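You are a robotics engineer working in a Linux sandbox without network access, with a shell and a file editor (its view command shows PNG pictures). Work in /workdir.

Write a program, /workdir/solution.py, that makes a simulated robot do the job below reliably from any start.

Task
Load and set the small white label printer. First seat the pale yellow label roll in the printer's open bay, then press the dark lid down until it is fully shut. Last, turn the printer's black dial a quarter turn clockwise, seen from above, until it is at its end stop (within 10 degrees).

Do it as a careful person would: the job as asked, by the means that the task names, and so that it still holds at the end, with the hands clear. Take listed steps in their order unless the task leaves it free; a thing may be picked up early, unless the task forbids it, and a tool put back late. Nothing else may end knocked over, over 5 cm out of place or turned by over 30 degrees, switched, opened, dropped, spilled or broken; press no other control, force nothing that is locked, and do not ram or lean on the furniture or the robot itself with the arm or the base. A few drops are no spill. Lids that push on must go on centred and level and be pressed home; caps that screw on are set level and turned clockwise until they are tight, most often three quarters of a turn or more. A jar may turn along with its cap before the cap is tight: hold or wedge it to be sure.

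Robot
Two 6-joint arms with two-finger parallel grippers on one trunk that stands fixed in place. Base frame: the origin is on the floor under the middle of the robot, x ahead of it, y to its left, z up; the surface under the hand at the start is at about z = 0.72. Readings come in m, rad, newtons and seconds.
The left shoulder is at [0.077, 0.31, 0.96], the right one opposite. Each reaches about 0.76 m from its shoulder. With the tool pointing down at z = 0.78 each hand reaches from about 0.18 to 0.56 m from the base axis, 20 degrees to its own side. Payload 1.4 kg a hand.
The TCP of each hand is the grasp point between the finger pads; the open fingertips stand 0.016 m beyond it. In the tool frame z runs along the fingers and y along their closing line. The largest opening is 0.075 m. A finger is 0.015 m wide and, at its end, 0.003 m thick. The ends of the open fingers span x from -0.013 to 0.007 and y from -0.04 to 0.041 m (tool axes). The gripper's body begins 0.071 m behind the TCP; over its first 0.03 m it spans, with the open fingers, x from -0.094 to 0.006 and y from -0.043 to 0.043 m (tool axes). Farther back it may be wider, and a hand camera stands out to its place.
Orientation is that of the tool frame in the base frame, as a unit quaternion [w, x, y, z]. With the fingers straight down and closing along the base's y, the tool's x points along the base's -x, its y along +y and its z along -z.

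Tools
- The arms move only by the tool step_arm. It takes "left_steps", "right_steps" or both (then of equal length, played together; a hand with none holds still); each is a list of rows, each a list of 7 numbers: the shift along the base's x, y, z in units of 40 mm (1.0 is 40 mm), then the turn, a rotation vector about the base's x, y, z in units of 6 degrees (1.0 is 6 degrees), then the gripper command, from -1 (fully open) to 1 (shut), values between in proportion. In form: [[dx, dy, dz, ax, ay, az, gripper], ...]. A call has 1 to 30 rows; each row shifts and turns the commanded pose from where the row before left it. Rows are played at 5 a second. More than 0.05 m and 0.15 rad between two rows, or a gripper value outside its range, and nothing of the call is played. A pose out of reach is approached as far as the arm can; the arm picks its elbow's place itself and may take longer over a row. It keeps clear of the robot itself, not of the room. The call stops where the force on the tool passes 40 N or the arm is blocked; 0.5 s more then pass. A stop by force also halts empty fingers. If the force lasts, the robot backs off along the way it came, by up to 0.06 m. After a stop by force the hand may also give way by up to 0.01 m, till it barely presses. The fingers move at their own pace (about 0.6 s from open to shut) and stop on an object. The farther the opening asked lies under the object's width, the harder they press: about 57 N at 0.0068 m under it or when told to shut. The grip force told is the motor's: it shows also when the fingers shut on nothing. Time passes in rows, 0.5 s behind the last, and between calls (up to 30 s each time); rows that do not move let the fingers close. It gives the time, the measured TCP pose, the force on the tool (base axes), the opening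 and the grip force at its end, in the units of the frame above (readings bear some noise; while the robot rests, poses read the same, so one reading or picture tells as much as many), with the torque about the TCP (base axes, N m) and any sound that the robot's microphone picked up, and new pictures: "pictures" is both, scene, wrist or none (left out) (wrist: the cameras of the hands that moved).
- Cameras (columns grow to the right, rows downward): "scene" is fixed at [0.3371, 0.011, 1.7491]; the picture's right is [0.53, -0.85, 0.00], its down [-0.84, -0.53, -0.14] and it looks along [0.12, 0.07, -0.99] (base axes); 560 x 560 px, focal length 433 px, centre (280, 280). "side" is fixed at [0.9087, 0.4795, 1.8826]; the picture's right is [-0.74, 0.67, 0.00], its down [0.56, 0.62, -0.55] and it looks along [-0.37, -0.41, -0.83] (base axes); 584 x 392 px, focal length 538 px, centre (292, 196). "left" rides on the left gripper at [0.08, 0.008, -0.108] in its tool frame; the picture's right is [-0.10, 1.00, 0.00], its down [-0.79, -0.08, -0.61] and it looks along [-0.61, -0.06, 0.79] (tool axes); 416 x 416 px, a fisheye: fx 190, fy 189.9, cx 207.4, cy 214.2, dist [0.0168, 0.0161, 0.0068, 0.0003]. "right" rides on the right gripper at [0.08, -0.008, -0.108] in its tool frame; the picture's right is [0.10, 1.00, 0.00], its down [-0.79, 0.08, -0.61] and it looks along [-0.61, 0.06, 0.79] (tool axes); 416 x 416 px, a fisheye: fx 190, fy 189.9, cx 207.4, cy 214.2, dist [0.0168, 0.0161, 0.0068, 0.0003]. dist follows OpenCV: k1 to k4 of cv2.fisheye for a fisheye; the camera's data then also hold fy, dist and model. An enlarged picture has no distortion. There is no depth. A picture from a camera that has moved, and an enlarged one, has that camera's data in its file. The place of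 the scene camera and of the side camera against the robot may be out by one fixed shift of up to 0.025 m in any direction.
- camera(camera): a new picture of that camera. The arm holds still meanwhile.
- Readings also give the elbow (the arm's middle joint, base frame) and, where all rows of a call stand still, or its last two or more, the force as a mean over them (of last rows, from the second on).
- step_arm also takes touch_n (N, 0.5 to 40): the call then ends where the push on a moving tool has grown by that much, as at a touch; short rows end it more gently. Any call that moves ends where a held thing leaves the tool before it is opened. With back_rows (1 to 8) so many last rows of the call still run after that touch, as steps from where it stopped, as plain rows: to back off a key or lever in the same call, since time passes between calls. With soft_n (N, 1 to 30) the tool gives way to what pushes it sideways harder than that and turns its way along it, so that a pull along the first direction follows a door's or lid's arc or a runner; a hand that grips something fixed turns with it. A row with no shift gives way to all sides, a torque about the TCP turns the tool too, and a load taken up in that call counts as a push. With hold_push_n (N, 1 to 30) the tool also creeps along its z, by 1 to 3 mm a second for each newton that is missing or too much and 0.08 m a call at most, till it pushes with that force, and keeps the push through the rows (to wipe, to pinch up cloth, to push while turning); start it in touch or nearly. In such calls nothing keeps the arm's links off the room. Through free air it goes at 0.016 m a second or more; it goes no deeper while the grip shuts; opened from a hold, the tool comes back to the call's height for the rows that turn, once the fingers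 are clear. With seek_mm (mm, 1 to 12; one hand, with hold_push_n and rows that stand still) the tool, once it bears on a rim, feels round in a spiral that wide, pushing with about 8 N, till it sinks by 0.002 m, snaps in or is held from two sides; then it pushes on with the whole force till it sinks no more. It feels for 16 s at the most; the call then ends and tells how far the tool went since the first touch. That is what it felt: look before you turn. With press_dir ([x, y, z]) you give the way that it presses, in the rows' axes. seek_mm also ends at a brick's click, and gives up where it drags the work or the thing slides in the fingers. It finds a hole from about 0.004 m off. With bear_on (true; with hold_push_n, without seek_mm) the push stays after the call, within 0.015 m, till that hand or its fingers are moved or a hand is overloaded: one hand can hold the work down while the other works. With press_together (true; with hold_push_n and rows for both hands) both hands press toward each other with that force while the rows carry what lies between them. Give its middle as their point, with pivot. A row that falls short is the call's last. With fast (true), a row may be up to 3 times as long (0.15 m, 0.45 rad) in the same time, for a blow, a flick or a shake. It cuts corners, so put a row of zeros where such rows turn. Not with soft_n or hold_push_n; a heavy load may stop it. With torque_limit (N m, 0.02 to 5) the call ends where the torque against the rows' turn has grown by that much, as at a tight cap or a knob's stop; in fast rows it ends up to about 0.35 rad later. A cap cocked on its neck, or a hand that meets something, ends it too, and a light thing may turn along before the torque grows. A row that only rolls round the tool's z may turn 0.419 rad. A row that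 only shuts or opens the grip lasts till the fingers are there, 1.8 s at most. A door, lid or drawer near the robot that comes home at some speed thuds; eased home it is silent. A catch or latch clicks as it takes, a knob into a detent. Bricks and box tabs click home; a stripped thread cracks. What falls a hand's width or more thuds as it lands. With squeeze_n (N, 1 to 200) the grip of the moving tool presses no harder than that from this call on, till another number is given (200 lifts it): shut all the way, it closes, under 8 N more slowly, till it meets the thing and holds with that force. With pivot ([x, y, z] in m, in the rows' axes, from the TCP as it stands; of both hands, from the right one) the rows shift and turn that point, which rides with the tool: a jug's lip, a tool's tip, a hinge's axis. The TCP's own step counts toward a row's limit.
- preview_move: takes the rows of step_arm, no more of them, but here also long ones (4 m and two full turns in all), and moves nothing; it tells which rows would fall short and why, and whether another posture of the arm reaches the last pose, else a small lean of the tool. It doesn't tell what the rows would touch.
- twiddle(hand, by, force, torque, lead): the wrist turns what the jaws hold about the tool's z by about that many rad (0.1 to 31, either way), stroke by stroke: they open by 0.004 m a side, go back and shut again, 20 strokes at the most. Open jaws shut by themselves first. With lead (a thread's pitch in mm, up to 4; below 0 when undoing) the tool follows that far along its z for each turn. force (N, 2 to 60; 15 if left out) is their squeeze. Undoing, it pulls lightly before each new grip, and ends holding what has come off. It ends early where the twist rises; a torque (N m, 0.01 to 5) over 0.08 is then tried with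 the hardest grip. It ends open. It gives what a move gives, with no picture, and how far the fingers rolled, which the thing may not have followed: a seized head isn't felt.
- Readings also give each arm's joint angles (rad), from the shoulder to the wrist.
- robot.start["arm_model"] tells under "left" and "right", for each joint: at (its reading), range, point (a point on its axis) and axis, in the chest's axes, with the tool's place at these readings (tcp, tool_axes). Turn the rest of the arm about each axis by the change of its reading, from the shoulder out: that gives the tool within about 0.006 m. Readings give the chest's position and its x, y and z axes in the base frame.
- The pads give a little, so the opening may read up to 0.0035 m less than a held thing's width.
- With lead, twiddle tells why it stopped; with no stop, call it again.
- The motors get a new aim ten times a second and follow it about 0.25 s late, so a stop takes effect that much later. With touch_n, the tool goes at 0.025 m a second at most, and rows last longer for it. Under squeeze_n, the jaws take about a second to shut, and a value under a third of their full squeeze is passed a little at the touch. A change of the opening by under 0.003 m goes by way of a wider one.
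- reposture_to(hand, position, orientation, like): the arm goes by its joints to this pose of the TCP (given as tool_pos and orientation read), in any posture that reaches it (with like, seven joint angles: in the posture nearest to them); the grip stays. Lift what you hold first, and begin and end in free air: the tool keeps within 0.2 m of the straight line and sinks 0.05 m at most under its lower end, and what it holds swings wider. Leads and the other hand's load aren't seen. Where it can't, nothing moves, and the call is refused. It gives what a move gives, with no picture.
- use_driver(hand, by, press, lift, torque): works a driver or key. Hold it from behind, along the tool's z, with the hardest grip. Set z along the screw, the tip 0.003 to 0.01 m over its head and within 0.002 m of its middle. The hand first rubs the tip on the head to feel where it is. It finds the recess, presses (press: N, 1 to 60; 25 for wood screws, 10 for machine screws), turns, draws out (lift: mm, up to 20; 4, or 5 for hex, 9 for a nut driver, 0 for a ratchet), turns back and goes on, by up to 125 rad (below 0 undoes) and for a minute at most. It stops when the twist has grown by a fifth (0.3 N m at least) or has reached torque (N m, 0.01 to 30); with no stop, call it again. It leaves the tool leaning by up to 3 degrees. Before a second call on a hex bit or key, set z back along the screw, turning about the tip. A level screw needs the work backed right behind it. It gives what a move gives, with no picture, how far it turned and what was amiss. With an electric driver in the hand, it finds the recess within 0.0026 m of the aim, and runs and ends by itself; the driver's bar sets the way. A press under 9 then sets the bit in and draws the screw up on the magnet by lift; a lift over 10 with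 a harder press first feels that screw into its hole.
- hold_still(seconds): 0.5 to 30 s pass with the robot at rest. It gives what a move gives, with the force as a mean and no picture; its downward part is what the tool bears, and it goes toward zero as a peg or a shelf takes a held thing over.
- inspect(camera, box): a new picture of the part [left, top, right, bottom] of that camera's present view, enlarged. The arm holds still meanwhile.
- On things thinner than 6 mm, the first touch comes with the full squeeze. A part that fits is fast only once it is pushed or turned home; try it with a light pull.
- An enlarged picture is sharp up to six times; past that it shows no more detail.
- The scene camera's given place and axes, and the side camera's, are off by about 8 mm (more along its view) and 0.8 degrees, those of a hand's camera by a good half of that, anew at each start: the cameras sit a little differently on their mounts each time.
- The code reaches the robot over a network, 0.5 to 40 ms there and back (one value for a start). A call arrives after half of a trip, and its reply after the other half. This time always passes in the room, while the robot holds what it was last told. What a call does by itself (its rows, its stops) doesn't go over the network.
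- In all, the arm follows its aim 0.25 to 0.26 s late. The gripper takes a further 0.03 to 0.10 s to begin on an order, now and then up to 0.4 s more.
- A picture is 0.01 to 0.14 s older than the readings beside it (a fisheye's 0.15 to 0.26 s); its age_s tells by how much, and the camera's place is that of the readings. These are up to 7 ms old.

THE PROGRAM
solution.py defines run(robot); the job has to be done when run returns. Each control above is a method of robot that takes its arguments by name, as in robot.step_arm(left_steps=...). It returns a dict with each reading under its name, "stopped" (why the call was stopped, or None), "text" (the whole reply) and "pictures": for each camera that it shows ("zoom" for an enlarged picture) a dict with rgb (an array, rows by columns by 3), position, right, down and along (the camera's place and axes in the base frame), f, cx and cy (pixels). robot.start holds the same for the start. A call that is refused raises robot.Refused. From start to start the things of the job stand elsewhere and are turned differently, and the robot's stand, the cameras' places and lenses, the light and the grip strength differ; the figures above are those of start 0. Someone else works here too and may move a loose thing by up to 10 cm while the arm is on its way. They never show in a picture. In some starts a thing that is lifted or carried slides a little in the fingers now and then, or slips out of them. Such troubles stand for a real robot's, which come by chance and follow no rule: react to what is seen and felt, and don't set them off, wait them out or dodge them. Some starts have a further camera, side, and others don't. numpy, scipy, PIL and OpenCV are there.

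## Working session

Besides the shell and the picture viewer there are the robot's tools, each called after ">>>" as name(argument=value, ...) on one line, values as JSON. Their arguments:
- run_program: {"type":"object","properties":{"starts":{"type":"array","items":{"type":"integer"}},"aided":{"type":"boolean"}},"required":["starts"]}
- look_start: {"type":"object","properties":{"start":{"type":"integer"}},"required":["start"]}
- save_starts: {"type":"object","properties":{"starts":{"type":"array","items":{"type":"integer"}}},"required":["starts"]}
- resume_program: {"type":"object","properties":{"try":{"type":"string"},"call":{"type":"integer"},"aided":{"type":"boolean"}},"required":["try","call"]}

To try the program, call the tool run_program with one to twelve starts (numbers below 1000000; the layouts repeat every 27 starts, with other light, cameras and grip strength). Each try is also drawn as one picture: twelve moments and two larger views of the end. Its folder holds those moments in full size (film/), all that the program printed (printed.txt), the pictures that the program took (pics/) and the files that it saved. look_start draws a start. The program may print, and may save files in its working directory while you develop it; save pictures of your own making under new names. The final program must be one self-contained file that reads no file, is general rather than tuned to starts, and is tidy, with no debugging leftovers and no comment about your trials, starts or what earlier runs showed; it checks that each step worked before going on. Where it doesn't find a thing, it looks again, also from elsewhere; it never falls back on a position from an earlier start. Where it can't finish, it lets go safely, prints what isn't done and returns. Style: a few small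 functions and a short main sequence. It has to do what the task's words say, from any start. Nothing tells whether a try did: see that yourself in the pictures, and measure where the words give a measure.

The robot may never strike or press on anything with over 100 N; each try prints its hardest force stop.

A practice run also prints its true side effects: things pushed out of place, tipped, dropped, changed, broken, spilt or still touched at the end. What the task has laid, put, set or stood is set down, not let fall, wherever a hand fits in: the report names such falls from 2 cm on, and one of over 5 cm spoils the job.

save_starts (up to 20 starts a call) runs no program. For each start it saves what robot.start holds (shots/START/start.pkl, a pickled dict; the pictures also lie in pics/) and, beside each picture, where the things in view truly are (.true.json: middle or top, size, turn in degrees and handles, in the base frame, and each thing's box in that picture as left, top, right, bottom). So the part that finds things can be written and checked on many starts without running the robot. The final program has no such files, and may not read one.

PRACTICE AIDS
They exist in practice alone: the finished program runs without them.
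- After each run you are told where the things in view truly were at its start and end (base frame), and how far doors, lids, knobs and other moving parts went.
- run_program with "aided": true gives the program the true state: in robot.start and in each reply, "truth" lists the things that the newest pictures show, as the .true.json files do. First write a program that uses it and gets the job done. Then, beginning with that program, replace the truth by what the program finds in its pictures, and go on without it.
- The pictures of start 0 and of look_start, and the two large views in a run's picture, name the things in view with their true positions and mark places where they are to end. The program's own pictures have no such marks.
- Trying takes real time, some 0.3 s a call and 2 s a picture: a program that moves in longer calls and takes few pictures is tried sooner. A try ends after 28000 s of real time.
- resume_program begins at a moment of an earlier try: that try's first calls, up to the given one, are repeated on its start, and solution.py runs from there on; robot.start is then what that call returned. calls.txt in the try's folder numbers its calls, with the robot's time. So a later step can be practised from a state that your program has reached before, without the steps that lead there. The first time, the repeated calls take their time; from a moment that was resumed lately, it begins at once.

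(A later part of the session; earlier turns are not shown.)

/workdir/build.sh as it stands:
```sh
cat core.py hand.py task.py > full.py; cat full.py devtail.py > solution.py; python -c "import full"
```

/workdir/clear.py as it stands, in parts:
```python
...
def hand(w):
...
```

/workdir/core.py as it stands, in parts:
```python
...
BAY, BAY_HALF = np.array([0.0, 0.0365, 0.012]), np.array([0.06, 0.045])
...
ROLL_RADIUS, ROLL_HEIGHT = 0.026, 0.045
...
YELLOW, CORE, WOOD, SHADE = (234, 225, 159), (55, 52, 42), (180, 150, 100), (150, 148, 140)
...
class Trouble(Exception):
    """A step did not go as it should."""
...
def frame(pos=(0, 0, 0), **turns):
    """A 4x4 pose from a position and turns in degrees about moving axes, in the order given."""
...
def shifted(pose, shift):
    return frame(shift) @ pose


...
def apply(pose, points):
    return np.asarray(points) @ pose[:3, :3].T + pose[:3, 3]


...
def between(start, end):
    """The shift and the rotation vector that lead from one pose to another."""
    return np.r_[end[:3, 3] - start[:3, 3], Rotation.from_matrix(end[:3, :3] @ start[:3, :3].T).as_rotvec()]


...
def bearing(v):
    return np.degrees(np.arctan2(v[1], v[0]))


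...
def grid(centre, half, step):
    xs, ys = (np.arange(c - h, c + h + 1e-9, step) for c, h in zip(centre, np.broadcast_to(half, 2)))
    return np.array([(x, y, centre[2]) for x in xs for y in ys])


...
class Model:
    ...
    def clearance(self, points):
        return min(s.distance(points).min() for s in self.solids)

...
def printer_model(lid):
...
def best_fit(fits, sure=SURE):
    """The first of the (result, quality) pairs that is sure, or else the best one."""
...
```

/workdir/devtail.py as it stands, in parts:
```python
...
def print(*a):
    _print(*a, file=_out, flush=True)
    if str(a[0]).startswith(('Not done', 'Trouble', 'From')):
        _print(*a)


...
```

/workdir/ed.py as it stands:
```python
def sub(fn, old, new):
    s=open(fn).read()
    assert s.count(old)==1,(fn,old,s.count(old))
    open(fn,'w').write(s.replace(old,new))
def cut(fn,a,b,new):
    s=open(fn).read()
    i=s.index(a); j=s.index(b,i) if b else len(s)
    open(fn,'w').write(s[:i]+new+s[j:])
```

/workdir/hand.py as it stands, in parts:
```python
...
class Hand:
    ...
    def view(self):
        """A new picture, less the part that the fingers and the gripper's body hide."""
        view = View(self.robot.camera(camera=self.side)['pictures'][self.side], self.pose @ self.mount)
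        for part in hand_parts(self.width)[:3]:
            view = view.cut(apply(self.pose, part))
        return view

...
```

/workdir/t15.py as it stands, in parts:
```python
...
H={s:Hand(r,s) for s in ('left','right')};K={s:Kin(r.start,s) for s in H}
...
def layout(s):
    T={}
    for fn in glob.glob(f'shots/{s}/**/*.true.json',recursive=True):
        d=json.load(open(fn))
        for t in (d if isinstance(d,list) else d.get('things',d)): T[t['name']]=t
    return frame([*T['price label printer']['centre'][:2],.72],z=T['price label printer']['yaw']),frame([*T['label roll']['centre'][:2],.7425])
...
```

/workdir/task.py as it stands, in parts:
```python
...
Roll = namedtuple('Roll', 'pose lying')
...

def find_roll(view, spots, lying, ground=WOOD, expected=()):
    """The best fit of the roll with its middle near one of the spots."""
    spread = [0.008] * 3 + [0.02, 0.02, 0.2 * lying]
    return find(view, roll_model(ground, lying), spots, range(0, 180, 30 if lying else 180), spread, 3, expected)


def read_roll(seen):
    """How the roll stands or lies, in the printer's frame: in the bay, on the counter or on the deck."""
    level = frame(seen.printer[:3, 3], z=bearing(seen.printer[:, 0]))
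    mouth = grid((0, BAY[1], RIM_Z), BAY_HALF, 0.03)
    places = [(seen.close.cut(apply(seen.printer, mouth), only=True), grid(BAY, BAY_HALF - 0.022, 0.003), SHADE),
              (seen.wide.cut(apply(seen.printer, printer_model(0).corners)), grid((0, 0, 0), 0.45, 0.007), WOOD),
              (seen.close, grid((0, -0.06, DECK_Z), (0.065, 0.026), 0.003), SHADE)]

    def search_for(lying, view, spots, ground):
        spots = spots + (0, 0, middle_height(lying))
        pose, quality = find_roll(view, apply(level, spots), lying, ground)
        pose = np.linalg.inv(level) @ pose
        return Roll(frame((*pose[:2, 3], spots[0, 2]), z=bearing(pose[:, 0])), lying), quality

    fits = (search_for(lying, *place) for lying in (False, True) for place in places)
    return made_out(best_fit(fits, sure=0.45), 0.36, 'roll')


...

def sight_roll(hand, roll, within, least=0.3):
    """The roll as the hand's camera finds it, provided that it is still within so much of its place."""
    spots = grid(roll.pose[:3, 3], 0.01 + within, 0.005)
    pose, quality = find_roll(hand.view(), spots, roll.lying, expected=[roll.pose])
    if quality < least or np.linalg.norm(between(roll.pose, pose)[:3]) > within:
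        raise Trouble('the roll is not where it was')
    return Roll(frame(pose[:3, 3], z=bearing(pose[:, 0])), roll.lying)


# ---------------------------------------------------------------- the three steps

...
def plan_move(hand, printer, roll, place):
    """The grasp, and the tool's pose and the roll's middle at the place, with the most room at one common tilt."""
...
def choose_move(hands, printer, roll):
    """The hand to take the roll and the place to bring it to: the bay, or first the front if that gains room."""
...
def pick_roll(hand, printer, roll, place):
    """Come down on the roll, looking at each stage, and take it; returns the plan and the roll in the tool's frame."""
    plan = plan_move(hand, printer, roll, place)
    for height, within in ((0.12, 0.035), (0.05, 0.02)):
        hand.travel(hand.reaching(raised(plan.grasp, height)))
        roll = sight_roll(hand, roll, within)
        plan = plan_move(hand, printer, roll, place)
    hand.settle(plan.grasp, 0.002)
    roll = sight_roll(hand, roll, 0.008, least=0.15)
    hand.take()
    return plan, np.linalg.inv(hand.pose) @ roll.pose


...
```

View /workdir/v/m.png

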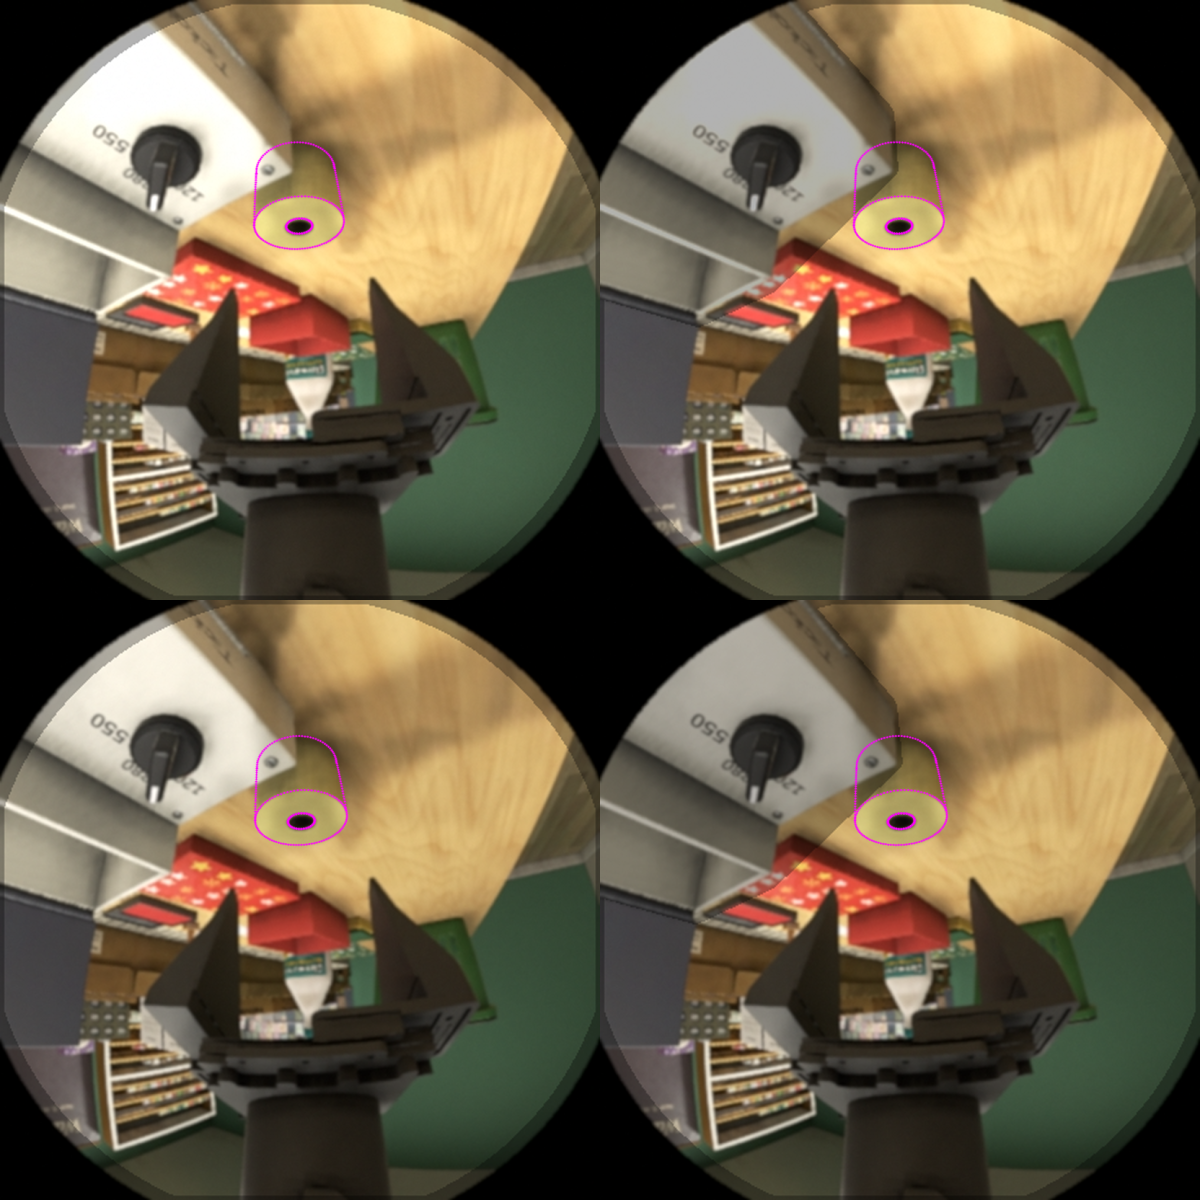

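```bash
cd /workdir && python - <<'EOF'
from ed import sub,cut
cut('task.py','def sight_roll(','# ---------------------------------------------------------------- the three steps','''def sight_roll(hand, printer, roll, within):
    """The roll as the hand's camera finds it, provided that it is still within so much of its place."""
    whole, spots = hand.view(), grid(roll.pose[:3, 3], 0.01 + within, 0.005)
    settings = (whole, WOOD), (without_printer(whole, printer), WOOD), (whole, SHADE)
    pose, quality = best_fit(find_roll(view, spots, roll.lying, ground, [roll.pose]) for view, ground in settings)
    if quality < 0.2 or np.linalg.norm(between(roll.pose, pose)[:3]) > within:
        raise Trouble('the roll is not where it was')
    return Roll(frame(pose[:3, 3], z=bearing(pose[:, 0])), roll.lying)


''')
sub('task.py','''def find_roll(view''','''def without_printer(view, printer):
    return view.cut(apply(printer, printer_model(0).corners))


def find_roll(view''')
sub('task.py','''(seen.wide.cut(apply(seen.printer, printer_model(0).corners)), grid''','''(without_printer(seen.wide, seen.printer), grid''')
sub('task.py','''roll = sight_roll(hand, roll, within)''','''roll = sight_roll(hand, printer, roll, within)''')
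sub('task.py','''sight_roll(hand, roll, 0.008, least=0.15)''','''sight_roll(hand, printer, roll, 0.008)''')
EOF
sh build.sh; cat t16.py
```

```text
from t15 import *
import time
for s in (0,2,4,9,13,19):
    printer,roll=layout(s)
    t=time.time()
    hand,place=choose_move(list(H.values()),printer,Roll(roll,False))
    t=time.time()-t
    def show(hand,roll,place):
        p=plan_move(hand,printer,Roll(roll,False),place)
        g=p.grasp
        return '%s %s room %.4f tilt %.0f h %.0f(rad %.0f) sl %.3f %.3f turn %.0f jm %.2f %.2f'%(hand.side,'bay' if place is BAY else 'FRONT',p.room,np.degrees(np.arccos(-g[2,2])),bearing(g[:,2]),hand.radial(g[:3,3]),hand.slack(g),hand.slack(printer@p.seat),bearing(p.seat[:,2])-90,joints(hand.side,g)[2].min(),joints(hand.side,printer@p.seat)[2].min())
    out=show(hand,roll,place)
    if place is FRONT:
        roll=printer@frame(FRONT+(0,0,.0225))
        hand,place=choose_move(list(H.values()),printer,Roll(roll,False))
        out+=' | '+show(hand,roll,place)
    print(s,'%.1fs'%t,out,flush=True)
```

```bash
cd /workdir && cat t15.py | head -40; cat > t27.py <<'EOF'
import sys,pickle
from t15 import *
rng=np.random.default_rng(int(sys.argv[1]))
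body=printer_model(0)
res=[]
for s in range(int(sys.argv[1]),27,2):
    printer,roll=layout(s)
    k=0
    while k<12:
        a,d=rng.uniform(0,2*np.pi),rng.uniform(0.03,0.1)
        r=shifted(roll,(d*np.cos(a),d*np.sin(a),0))
        loc=apply(np.linalg.inv(printer),r[:3,3])
        gap=body.clearance(loc[None])-ROLL_RADIUS
        if gap<0.003 or loc[1]<-0.24: continue
        k+=1
        try:
            hand,place=choose_move(list(H.values()),printer,Roll(r,False))
            p=plan_move(hand,printer,Roll(r,False),place); room=p.room; tag=hand.side[0]+('B' if place is BAY else 'F')
        except Trouble: room,tag=-1,'--'
        res.append((s,loc,gap,room,tag,r[:3,3]))
pickle.dump(res,open(f'v/map{sys.argv[1]}.pkl','wb'))
EOF
export OMP_NUM_THREADS=1 OPENBLAS_NUM_THREADS=1; (timeout 560 python t27.py 0 & timeout 560 python t27.py 1; wait); python - <<'EOF'
import pickle,numpy as np
R=pickle.load(open('v/map0.pkl','rb'))+pickle.load(open('v/map1.pkl','rb'))
print(len(R),'fail',sum(r[3]==-1 for r in R),'room<0.003',sum(r[3]<0.003 for r in R))
for r in R:
    if r[3]<0.003: print(r[0],r[1][:2].round(3),'gap %.3f room %.4f'%(r[2],r[3]),r[4],r[5][:2].round(3))
EOF
```

```text
import pickle,glob,json,sys
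from full import *
from kin import Kin
class R: pass
r=R();r.start=pickle.load(open('shots/0/start.pkl','rb'))
H={s:Hand(r,s) for s in ('left','right')};K={s:Kin(r.start,s) for s in H}
def joints(s,pose):
    q,e=K[s].ik(pose[:3,3],pose[:3,:3],margin=0);k=K[s]
    m=np.minimum(q-k.rng[k.idx,0],k.rng[k.idx,1]-q)
    return q,e,m
def layout(s):
    T={}
    for fn in glob.glob(f'shots/{s}/**/*.true.json',recursive=True):
        d=json.load(open(fn))
        for t in (d if isinstance(d,list) else d.get('things',d)): T[t['name']]=t
    return frame([*T['price label printer']['centre'][:2],.72],z=T['price label printer']['yaw']),frame([*T['label roll']['centre'][:2],.7425])
if __name__=='__main__':
  hand=H['left']
  for s in (0,2,4,6,7,9,10,15):
    printer,roll=layout(s)
    above = apply(printer, DIAL + (0, 0, 0.05))
    tilt = max(range(20, 46), key=lambda t: min(hand.slack(tool_frame(above, hand.radial(above), t)), 0.035))
    def on_dial(angle, height=0.0):
        tip = apply(printer, DIAL + (0, 0, DISC_TOP + 0.007 + height))
        leans = sorted(range(-30, 31), key=abs)
        poses = [with_tip_at(tip, tool_frame(tip, bearing(printer[:, 1]) - angle, tilt, lean)) for lean in leans]
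        return hand.first_in_reach(poses, 0.025)
    for a in (-30,68):
        p=on_dial(a);q,e,m=joints('left',p)
        print(s,'tilt',tilt,'a',a,'lean %.0f'%np.degrees(np.arcsin(p[2,1])),np.round(q,2),'e %.4f'%e,'margin',np.round(m.min(),2),m.argmin())Traceback (most recent call last):
  File "<stdin>", line 2, in <module>
FileNotFoundError: [Errno 2] No such file or directory: 'v/map0.pkl'
```

```bash
cd /workdir && sed -i "s/^pickle.dump(res.*//; s/^        res.append(\(.*\))$/        res.append(\1); pickle.dump(res,open(f'v\/map{sys.argv[1]}.pkl','wb'))/" t27.py && tail -4 t27.py && export OMP_NUM_THREADS=1 OPENBLAS_NUM_THREADS=1 && (nohup python t27.py 0 >v/map0.log 2>&1 &) && (nohup python t27.py 1 >v/map1.log 2>&1 &) ; sleep 1; wc -l solution.py
```

```text
            p=plan_move(hand,printer,Roll(r,False),place); room=p.room; tag=hand.side[0]+('B' if place is BAY else 'F')
        except Trouble: room,tag=-1,'--'
        res.append((s,loc,gap,room,tag,r[:3,3])); pickle.dump(res,open(f'v/map{sys.argv[1]}.pkl','wb'))

1053 solution.py
```

>>> run_program(starts=[1012,40], aided=true)

```text
start 1012: the program ran to its end; ended at 440 s after 136 calls; force stops 0; side effects: none; picture: runs/026_start1012/film.png
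truly, at the start (base frame, m): label roll middle [0.575, 0.072, 0.742], turned -141.0 degrees; label roll bay top [0.571, -0.076, 0.732], turned -135.0 degrees; label roll lid middle [0.616, -0.121, 0.855], turned to 105.0 degrees (shut 0.0, open 105.0); price dial middle [0.525, 0.005, 0.777], turned to -30.0 degrees (shut -60.0, open 60.0); print key middle [0.479, -0.037, 0.777], slid to -0.0 (shut 0.0, open 0.002); parcel middle [0.453, -0.269, 0.755], turned -138.0 degrees; price label printer middle [0.546, -0.05, 0.759], turned -135.0 degrees; marker pen middle [0.323, -0.358, 0.729], turned -60.0 degrees; price label printer cord middle [0.61, -0.145, 0.751]; pen pot middle [0.405, -0.444, 0.769], turned -135.0 degrees; price label printer plug middle [0.629, -0.191, 0.741], turned -135.0 degrees
truly, at the end (base frame, m): label roll middle [0.59, 0.057, 0.742], turned -138.0 degrees; label roll bay top [0.571, -0.076, 0.732], turned -135.0 degrees; label roll lid middle [0.616, -0.121, 0.855], turned to 105.0 degrees (shut 0.0, open 105.0); price dial middle [0.525, 0.005, 0.777], turned to -30.0 degrees (shut -60.0, open 60.0); marker pen middle [0.323, -0.358, 0.729], turned -60.0 degrees; pen pot middle [0.405, -0.444, 0.769], turned -135.0 degrees; parcel middle [0.453, -0.269, 0.755], turned -138.0 degrees; empty tape core middle [0.545, -0.403, 0.73], turned -135.0 degrees; embossing lever middle [0.557, -0.542, 0.797], turned to -30.0 degrees (shut -30.0, open 0.0); till zero key middle [0.32, -0.716, 0.823], slid to -0.0 (shut 0.0, open 0.002); print key middle [0.479, -0.037, 0.777], slid to -0.0 (shut 0.0, open 0.002)
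truly, parts that move: label roll lid turns from 0 (shut) to 105 (open) degrees: 105 at the start, 105 to 105 on the way, 105 at the end; price dial turns from -60 (shut) to 60 (open) degrees: -30 at the start, -30 to -30 on the way, -30 at the end; print key slides from 0 (shut) to 2 (open) mm: -0 at the start, -0 to -0 on the way, -0 at the end; embossing lever turns from -30 (shut) to 0 (open) degrees: -30 at the start, -30 to -30 on the way, -30 at the end; till zero key slides from 0 (shut) to 2 (open) mm: -0 at the start, -0 to -0 on the way, -0 at the end
Trouble: the printer cannot be made out
Trouble: the roll slipped out of the fingers
Trouble: the printer cannot be made out
Trouble: the printer cannot be made out
Trouble: the roll is not where it was
Trouble: the roll is not where it was
Trouble: the roll is not where it was
Trouble: the roll is not where it was
Not done: seating the roll, shutting the lid, turning the dial.

start 40: the program ran to its end; ended at 187 s after 66 calls; force stops 0; side effects: none; picture: runs/026_start40/film.png
truly, at the start (base frame, m): label roll middle [0.575, 0.072, 0.742], turned -141.0 degrees; label roll bay top [0.571, -0.076, 0.732], turned -135.0 degrees; label roll lid middle [0.616, -0.121, 0.855], turned to 105.0 degrees (shut 0.0, open 105.0); price dial middle [0.525, 0.005, 0.777], turned to -30.0 degrees (shut -60.0, open 60.0); print key middle [0.479, -0.037, 0.777], slid to -0.0 (shut 0.0, open 0.002); parcel middle [0.453, -0.269, 0.755], turned -138.0 degrees; marker pen middle [0.323, -0.358, 0.729], turned -60.0 degrees; price label printer middle [0.546, -0.05, 0.759], turned -135.0 degrees; price label printer cord middle [0.61, -0.145, 0.751]; pen pot middle [0.405, -0.444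, 0.769], turned -135.0 degrees; price label printer plug middle [0.629, -0.191, 0.741], turned -135.0 degrees; empty tape core middle [0.545, -0.403, 0.73], turned -135.0 degrees
truly, at the end (base frame, m): label roll middle [0.574, -0.076, 0.754], turned 156.0 degrees; label roll lid middle [0.569, -0.073, 0.801], turned to -0.0 degrees (shut 0.0, open 105.0); price dial middle [0.525, 0.005, 0.777], turned to 59.9 degrees (shut -60.0, open 60.0); marker pen middle [0.323, -0.358, 0.729], turned -60.0 degrees; pen pot middle [0.405, -0.444, 0.769], turned -135.0 degrees; parcel middle [0.453, -0.269, 0.755], turned -138.0 degrees; empty tape core middle [0.545, -0.403, 0.73], turned -135.0 degrees; embossing lever middle [0.557, -0.542, 0.797], turned to -30.0 degrees (shut -30.0, open 0.0); till zero key middle [0.32, -0.716, 0.823], slid to -0.0 (shut 0.0, open 0.002); print key middle [0.479, -0.037, 0.777], slid to -0.0 (shut 0.0, open 0.002)
truly, parts that move: label roll lid turns from 0 (shut) to 105 (open) degrees: 105 at the start, -0 to 105 on the way, -0 at the end; price dial turns from -60 (shut) to 60 (open) degrees: -30 at the start, -30 to 60 on the way, 59.9 at the end; print key slides from 0 (shut) to 2 (open) mm: -0 at the start, -0 to -0 on the way, -0 at the end; embossing lever turns from -30 (shut) to 0 (open) degrees: -30 at the start, -30 to -30 on the way, -30 at the end; till zero key slides from 0 (shut) to 2 (open) mm: -0 at the start, -0 to -0 on the way, -0 at the end; sealer arm turns from -18 (shut) to 0 (open) degrees: -18 at the start, -18 to -18 on the way, -18 at the end
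```

```bash
cd /workdir && grep -v "held#\|overview\|f [0-9][0-9][0-9][0-9] \|nh 18" runs/026_start1012/log.txt | grep -v "mv.*slack 0.14" | sed -e "s/, ('l lid.*//; s/ lag .* F / F /; s/ M \[.*\] w/ w/" | cut -c1-150 | head -112
```

```text
   TRUE scene [(' roll', [0.575, 0.072, 0.742], -141.0, 0)
  find#3 roll q 0.73 [0.5796 0.0692 0.7488] yaw 0.0 nh 1 f 769 cpu 0.6
SURVEY read_roll (array([-0.1058, -0.0658,  0.0225]), 134, False)
  plan left bay room 0.0037 tilt 40 heading 21 radial -24 slack 0.051 0.013 [-0.0025  0.0365  0.0345] turn 5
  plan right bay room 0.0034 tilt 38 heading 20 radial 35 slack 0.007 0.021 [-0.005   0.0425  0.0345] turn 10
  plan left front room 0.0087 tilt 30 heading 21 radial -24 slack 0.023 0.171 [ 0.     -0.165   0.0225] turn -0
  plan right front room 0.0034 tilt 38 heading 20 radial 35 slack 0.007 0.023 [-0.005  -0.156   0.0225] turn 10
  plan left bay room 0.0065 tilt 42 heading -32 radial -32 slack 0.220 0.020 [0.     0.0365 0.0345] turn 0
  plan right bay room 0.0081 tilt 36 heading 44 radial 44 slack 0.119 0.018 [-0.005   0.0395  0.0345] turn 10
   mv l t 23.3 [ 0.4969 -0.0085  0.8926] err [-0.4  4.3  2.6] [-0.1  0.1  0.4] F [-5.3  4.6 -0.8] w 0.0748 0.1 slack 0.053  
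   TRUE left [(' roll', [0.575, 0.072, 0.742], -141.0, 0)
  find#4 printer q 0.64 [ 0.5497 -0.0583  0.7216] yaw -136.3 nh 1 f 190 cpu 0.9
  sighted [ 0.5474 -0.0547  0.72  ] dz 0.0000 skew [-0.7  1.4 -1.7]
  plan left front room 0.0093 tilt 28 heading 21 radial -24 slack 0.027 0.171 [ 0.     -0.165   0.0225] turn 0
   mv l t 28.4 [0.5468 0.0748 0.8865] err [-0.2 -4.5  3.1] [-0.4 -0.3 -0.9] F [-4.9  2.1 -1.1] w 0.0748 0.0 slack 0.031  
   TRUE left [(' roll', [0.575, 0.072, 0.742], -141.0, 0)
  find#5 roll q 0.33 [0.5768 0.071  0.7426] yaw 0.0 nh 1 f 190 cpu 1.4
  find#6 roll q 0.55 [0.5769 0.0709 0.7426] yaw -0.0 nh 1 f 190 cpu 1.7
  find#7 roll q 0.25 [0.577  0.071  0.7424] yaw 0.0 nh 1 f 190 cpu 1.2
  plan left front room 0.0105 tilt 32 heading 21 radial -24 slack 0.037 0.188 [ 0.     -0.165   0.0225] turn -0
   mv l t 35.4 [0.5769 0.0688 0.8163] err [ 0.  -2.1  4.6] [-0.6 -0.1 -0.1] F [-4.4  2.2  1.1] w 0.0748 0.1 slack 0.031  
   TRUE left [(' roll', [0.575, 0.072, 0.742], -141.0, 0)
  find#8 roll q 0.20 [0.5784 0.0711 0.7418] yaw -0.0 nh 1 f 190 cpu 1.3
  find#9 roll q 0.47 [0.5785 0.0712 0.7417] yaw -0.0 nh 1 f 190 cpu 1.4
  find#10 roll q 0.17 [0.5784 0.0711 0.7418] yaw -0.0 nh 1 f 190 cpu 1.7
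  plan left front room 0.0100 tilt 34 heading 21 radial -24 slack 0.042 0.195 [ 0.     -0.165   0.0225] turn 0
   mv l t 42.3 [0.5822 0.0687 0.7676] err [ 3.7 -2.5  7.4] [-0.8 -0.2  0.1] F [-0.4  0.4  0.9] w 0.0748 0.1 slack 0.039  
   mv l t 43.4 [0.5795 0.0714 0.7601] err [ 1.   0.2 -0.1] [-0.2 -0.   0.2] F [-0.8  0.   1.5] w 0.0748 0.1 slack 0.041  
   TRUE left [(' roll', [0.575, 0.072, 0.742], -141.0, 0)
  find#11 roll q 0.16 [0.5762 0.069  0.7442] yaw -0.0 nh 1 f 190 cpu 0.9
  find#12 roll q 0.43 [0.5762 0.069  0.7442] yaw -0.0 nh 1 f 190 cpu 0.9
  find#13 roll q 0.11 [0.5762 0.069  0.7442] yaw -0.0 nh 1 f 190 cpu 1.0
   mv l t 48.3 [0.5797 0.071  0.7596] err [ 1.2 -0.2 -0.6] [ 0.  -0.1 -0.1] F [-2.2  3.   2.7] w 0.051 51.7 slack 0.041  
   mv l t 50.0 [0.5849 0.0675 0.7955] err [ -8.6   4.4 -19.2] [ 1.2  1.9 -0.2] F [ 6.7 -2.8 -2.4] w 0.051 52.5 slack 0.044  
   mv l t 54.0 [0.4128 0.0807 0.8634] err [ 1.1  2.4 -7.6] [0.8 1.3 0.3] F [ 4.  -1.3 -2.4] w 0.051 51.9 slack 0.189  
   TRUE left [(' roll', [0.408, 0.088, 0.847], 155.0, 2)
  find#17 printer q 0.21 [ 0.5516 -0.0544  0.7156] yaw -134.3 nh 1 f 190 cpu 0.8
Trouble: the printer cannot be made out
   mv l t 58.8 [0.572  0.0713 0.8872] err [-2.2 -2.1 -2.4] [-0.3  0.6 -0.7] F [-6.8  4.8 -1.9] w 0.051 52.1 slack 0.022  
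   mv l t 60.2 [0.5791 0.0682 0.8412] err [-0.6 -2.8  1.6] [-0.3  0.5 -0.5] F [-2.2  1.   0.8] w 0.051 51.8 slack 0.028  
   mv l t 61.5 [0.5808 0.0672 0.801 ] err [ 1.1 -3.8  1.4] [-0.4  0.4 -0.5] F [-1.8  0.8  0.7] w 0.051 51.7 slack 0.034  
   mv l t 62.7 [0.5796 0.0685 0.7711] err [-0.1 -2.5 -0.5] [-0.3  0.6 -0.6] F [-0.2  0.4 -0.4] w 0.051 52.1 slack 0.038  
   mv l t 63.8 [0.5803 0.0674 0.7598] err [ 0.6 -3.6  2.2] [-0.5  0.3 -0.5] F [0.2 0.  1. ] w 0.051 52.2 slack 0.039  
   mv l t 66.0 [0.5803 0.0678 0.7592] err [ 0.6 -3.2  1.6] [-0.4  0.3 -0.5] F [-2.5  1.2  1.8] w 0.0617 0.0 slack 0.039  
   mv l t 68.3 [0.598  0.0596 0.8334] err [ -2.9   0.1 -12.3] [ 0.6  1.3 -0.1] F [-0.1  1.2 -1.6] w 0.0617 0.1 slack 0.040  
   TRUE scene [(' roll', [0.574, 0.067, 0.742], -140.0, 0)
  find#21 roll q 0.76 [0.579  0.064  0.7507] yaw -0.0 nh 1 f 769 cpu 0.6
SURVEY read_roll (array([-0.1016, -0.0626,  0.0225]), 134, False)
  plan left bay room 0.0018 tilt 38 heading 21 radial -24 slack 0.049 0.011 [-0.0025  0.0365  0.0345] turn 5
  plan right bay room 0.0023 tilt 38 heading 50 radial 35 slack 0.011 0.021 [-0.005   0.0425  0.0345] turn 10
  plan left front room 0.0061 tilt 28 heading 21 radial -24 slack 0.021 0.168 [ 0.     -0.165   0.0225] turn 0
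  plan right front room 0.0023 tilt 38 heading 50 radial 35 slack 0.011 0.023 [-0.005  -0.156   0.0225] turn 10
  plan left bay room 0.0070 tilt 40 heading -32 radial -32 slack 0.218 0.018 [0.     0.0365 0.0345] turn -0
  plan right bay room 0.0081 tilt 36 heading 44 radial 44 slack 0.119 0.018 [-0.005   0.0395  0.0345] turn 10
   mv l t 90.9 [ 0.502  -0.0149  0.8898] err [ 2.2 -0.3 -0.2] [0.2 0.5 0.3] F [-7.6  5.1 -1.2] w 0.0748 0.0 slack 0.051  
   TRUE left [(' roll', [0.574, 0.067, 0.742], -140.0, 0)
  find#22 printer q 0.68 [ 0.5476 -0.0549  0.7202] yaw -134.5 nh 1 f 190 cpu 1.2
  sighted [ 0.5477 -0.0549  0.72  ] dz -0.0002 skew [-0.8  1.4 -1.8]
  plan left front room 0.0060 tilt 28 heading 20 radial -25 slack 0.025 0.171 [ 0.     -0.165   0.0225] turn 0
   mv l t 96.6 [0.5457 0.0707 0.886 ] err [ 1.6 -4.7  2.6] [-0.4 -0.2 -0.6] F [ 6.7 -5.2  1.8] w 0.0748 0.0 slack 0.030  
   TRUE left [(' roll', [0.574, 0.067, 0.742], -140.0, 0)
  find#23 roll q 0.30 [0.5815 0.0665 0.7371] yaw -0.0 nh 1 f 190 cpu 2.3
  find#24 roll q 0.58 [0.578  0.0652 0.7418] yaw 0.0 nh 1 f 190 cpu 0.5
  plan left front room 0.0067 tilt 34 heading 21 radial -24 slack 0.039 0.195 [ 0.     -0.165   0.0225] turn 0
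   mv l t 102.2 [0.5789 0.0627 0.815 ] err [ 0.9 -2.5  4.7] [-0.8  0.2 -0.2] F [-3.1  2.7  0.3] w 0.0748 0.0 slack 0.032  
   TRUE left [(' roll', [0.574, 0.067, 0.742], -140.0, 0)
  find#25 roll q 0.20 [0.5769 0.0639 0.7422] yaw 0.0 nh 1 f 190 cpu 1.9
  find#26 roll q 0.54 [0.5767 0.0638 0.7423] yaw 0.0 nh 1 f 190 cpu 1.4
  find#27 roll q 0.16 [0.5769 0.0639 0.7422] yaw 0.0 nh 1 f 190 cpu 1.4
  plan left front room 0.0066 tilt 32 heading 20 radial -25 slack 0.035 0.187 [ 0.     -0.165   0.0225] turn -0
   mv l t 109.7 [0.5777 0.0623 0.7632] err [ 1.  -1.5  1.6] [ 0.   0.3 -0.2] F [-5.8  4.4  1.3] w 0.0748 0.0 slack 0.032  
   TRUE left [(' roll', [0.574, 0.067, 0.742], -140.0, 0)
  find#28 roll q 0.11 [0.5761 0.0658 0.7442] yaw -0.0 nh 1 f 190 cpu 1.0
  find#29 roll q 0.44 [0.5758 0.0656 0.7443] yaw 0.0 nh 1 f 190 cpu 1.1
  find#30 roll q 0.10 [0.5761 0.0658 0.7442] yaw -0.0 nh 1 f 190 cpu 1.1
   mv l t 114.9 [0.5798 0.0612 0.7646] err [ 3.1 -2.6  3. ] [-0.1  0.1 -0.3] F [ 1.8 -0.6  1.4] w 0.051 52.0 slack 0.030  
   mv l t 117.4 [0.5892 0.0562 0.8046] err [0. 0. 0.] [0. 0. 0.] F [ 0.2  0.2 -0.2] w 0.0002 32.5 slack 0.032 stopped in row 6 (left hand): the held t
Trouble: the roll slipped out of the fingers
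   mv l t 119.7 [0.6025 0.0497 0.8837] err [-1.3  1.5 -9.5] [0.5 0.7 0. ] F [-3.6  1.9 -2.6] w 0.0002 32.5 slack 0.032  
   TRUE scene [(' roll', [0.589, 0.059, 0.742], -137.0, 0)
  find#34 roll q 0.75 [0.594  0.0567 0.7505] yaw -0.0 nh 1 f 769 cpu 0.6
SURVEY read_roll (array([-0.1072, -0.0469,  0.0225]), 134, False)
  plan left bay room -0.0003 tilt 36 heading 6 radial -24 slack 0.045 0.003 [-0.0025  0.0365  0.0345] turn 5
  plan right bay room 0.0012 tilt 38 heading 49 radial 34 slack 0.003 0.021 [-0.005   0.0425  0.0345] turn 10
  plan left front room 0.0034 tilt 28 heading 6 radial -24 slack 0.017 0.168 [ 0.     -0.165   0.0225] turn 0
  plan right front room 0.0012 tilt 38 heading 49 radial 34 slack 0.003 0.023 [-0.005  -0.156   0.0225] turn 10
  plan left bay room 0.0070 tilt 40 heading -32 radial -32 slack 0.218 0.018 [0.     0.0365 0.0345] turn -0
  plan right bay room 0.0082 tilt 36 heading 44 radial 44 slack 0.119 0.018 [-0.005   0.0395  0.0345] turn 10
   mv l t 142.0 [ 0.4983 -0.0154  0.8931] err [-1.3 -0.6  3.1] [-0.1  0.1  0.5] F [-4.3  3.6 -0.5] w 0.0752 0.0 slack 0.054  
   TRUE left [(' roll', [0.589, 0.059, 0.742], -137.0, 0)
  find#35 printer q 0.68 [ 0.5478 -0.0544  0.7204] yaw -134.4 nh 1 f 190 cpu 1.0
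  sighted [ 0.5472 -0.0544  0.72  ] dz -0.0004 skew [-0.6  1.6 -1.8]
  plan left front room 0.0032 tilt 28 heading 5 radial -25 slack 0.022 0.172 [ 0.     -0.165   0.0225] turn 0
   mv l t 146.7 [0.557  0.0651 0.8882] err [-1.9 -3.7  4.8] [-0.5 -0.5 -0.5] F [-4.4  2.9 -0.6] w 0.0752 0.0 slack 0.032  
   TRUE left [(' roll', [0.589, 0.059, 0.742], -137.0, 0)
  find#36 roll q 0.45 [0.5933 0.0594 0.7395] yaw 0.0 nh 1 f 190 cpu 1.5
  find#37 roll q 0.59 [0.5913 0.059  0.7421] yaw 0.0 nh 1 f 190 cpu 0.5
  plan left front room 0.0060 tilt 30 heading 6 radial -24 slack 0.028 0.180 [ 0.     -0.165   0.0225] turn -0
   mv l t 151.6 [0.5797 0.0607 0.8141] err [-3.4 -2.   2. ] [-0.4  0.4 -0.3] F [-5.8  4.1 -0.1] w 0.0752 0.1 slack 0.032  
   TRUE left [(' roll', [0.589, 0.059, 0.742], -137.0, 0)
  find#38 roll q 0.32 [0.5912 0.0584 0.7438] yaw 0.0 nh 1 f 190 cpu 1.5
  find#39 roll q 0.61 [0.5911 0.0584 0.7439] yaw 0.0 nh 1 f 190 cpu 0.5
  plan left front room 0.0062 tilt 30 heading 6 radial -24 slack 0.028 0.180 [ 0.     -0.165   0.0225] turn -0
   mv l t 156.2 [0.5911 0.0575 0.7714] err [-0.  -0.9  7.5] [-0.3  0.2 -0. ] F [-7.5  3.6  1.9] w 0.0752 0.1 slack 0.027  
   mv l t 157.3 [0.5921 0.0582 0.7683] err [ 1.  -0.2  4.4] [0.  0.1 0.1] F [-0.3  0.7  2.4] w 0.0751 0.0 slack 0.026  
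   mv l t 158.5 [0.5914 0.0592 0.7617] err [ 0.3  0.8 -2.2] [ 0.1 -0.3  0.1] F [ 1.2 -1.4  2. ] w 0.0751 0.0 slack 0.029  
   mv l t 159.6 [0.5913 0.0586 0.7617] err [ 0.2  0.2 -2.2] [ 0.2 -0.4  0. ] F [ 1.3 -0.4  1.8] w 0.0751 0.2 slack 0.029  
   mv l t 160.8 [0.5908 0.059  0.7615] err [-0.3  0.6 -2.4] [ 0.2 -0.2  0. ] F [-4.4  2.4  1.1] w 0.0752 0.0 slack 0.029  
   TRUE left [(' roll', [0.589, 0.059, 0.742], -137.0, 0)
  find#40 roll q 0.20 [0.5918 0.0566 0.7435] yaw -0.0 nh 1 f 190 cpu 1.3
  find#41 roll q 0.56 [0.5909 0.0564 0.7438] yaw -0.0 nh 1 f 190 cpu 1.2
  find#42 roll q 0.18 [0.5918 0.0566 0.7435] yaw -0.0 nh 1 f 190 cpu 1.0
```

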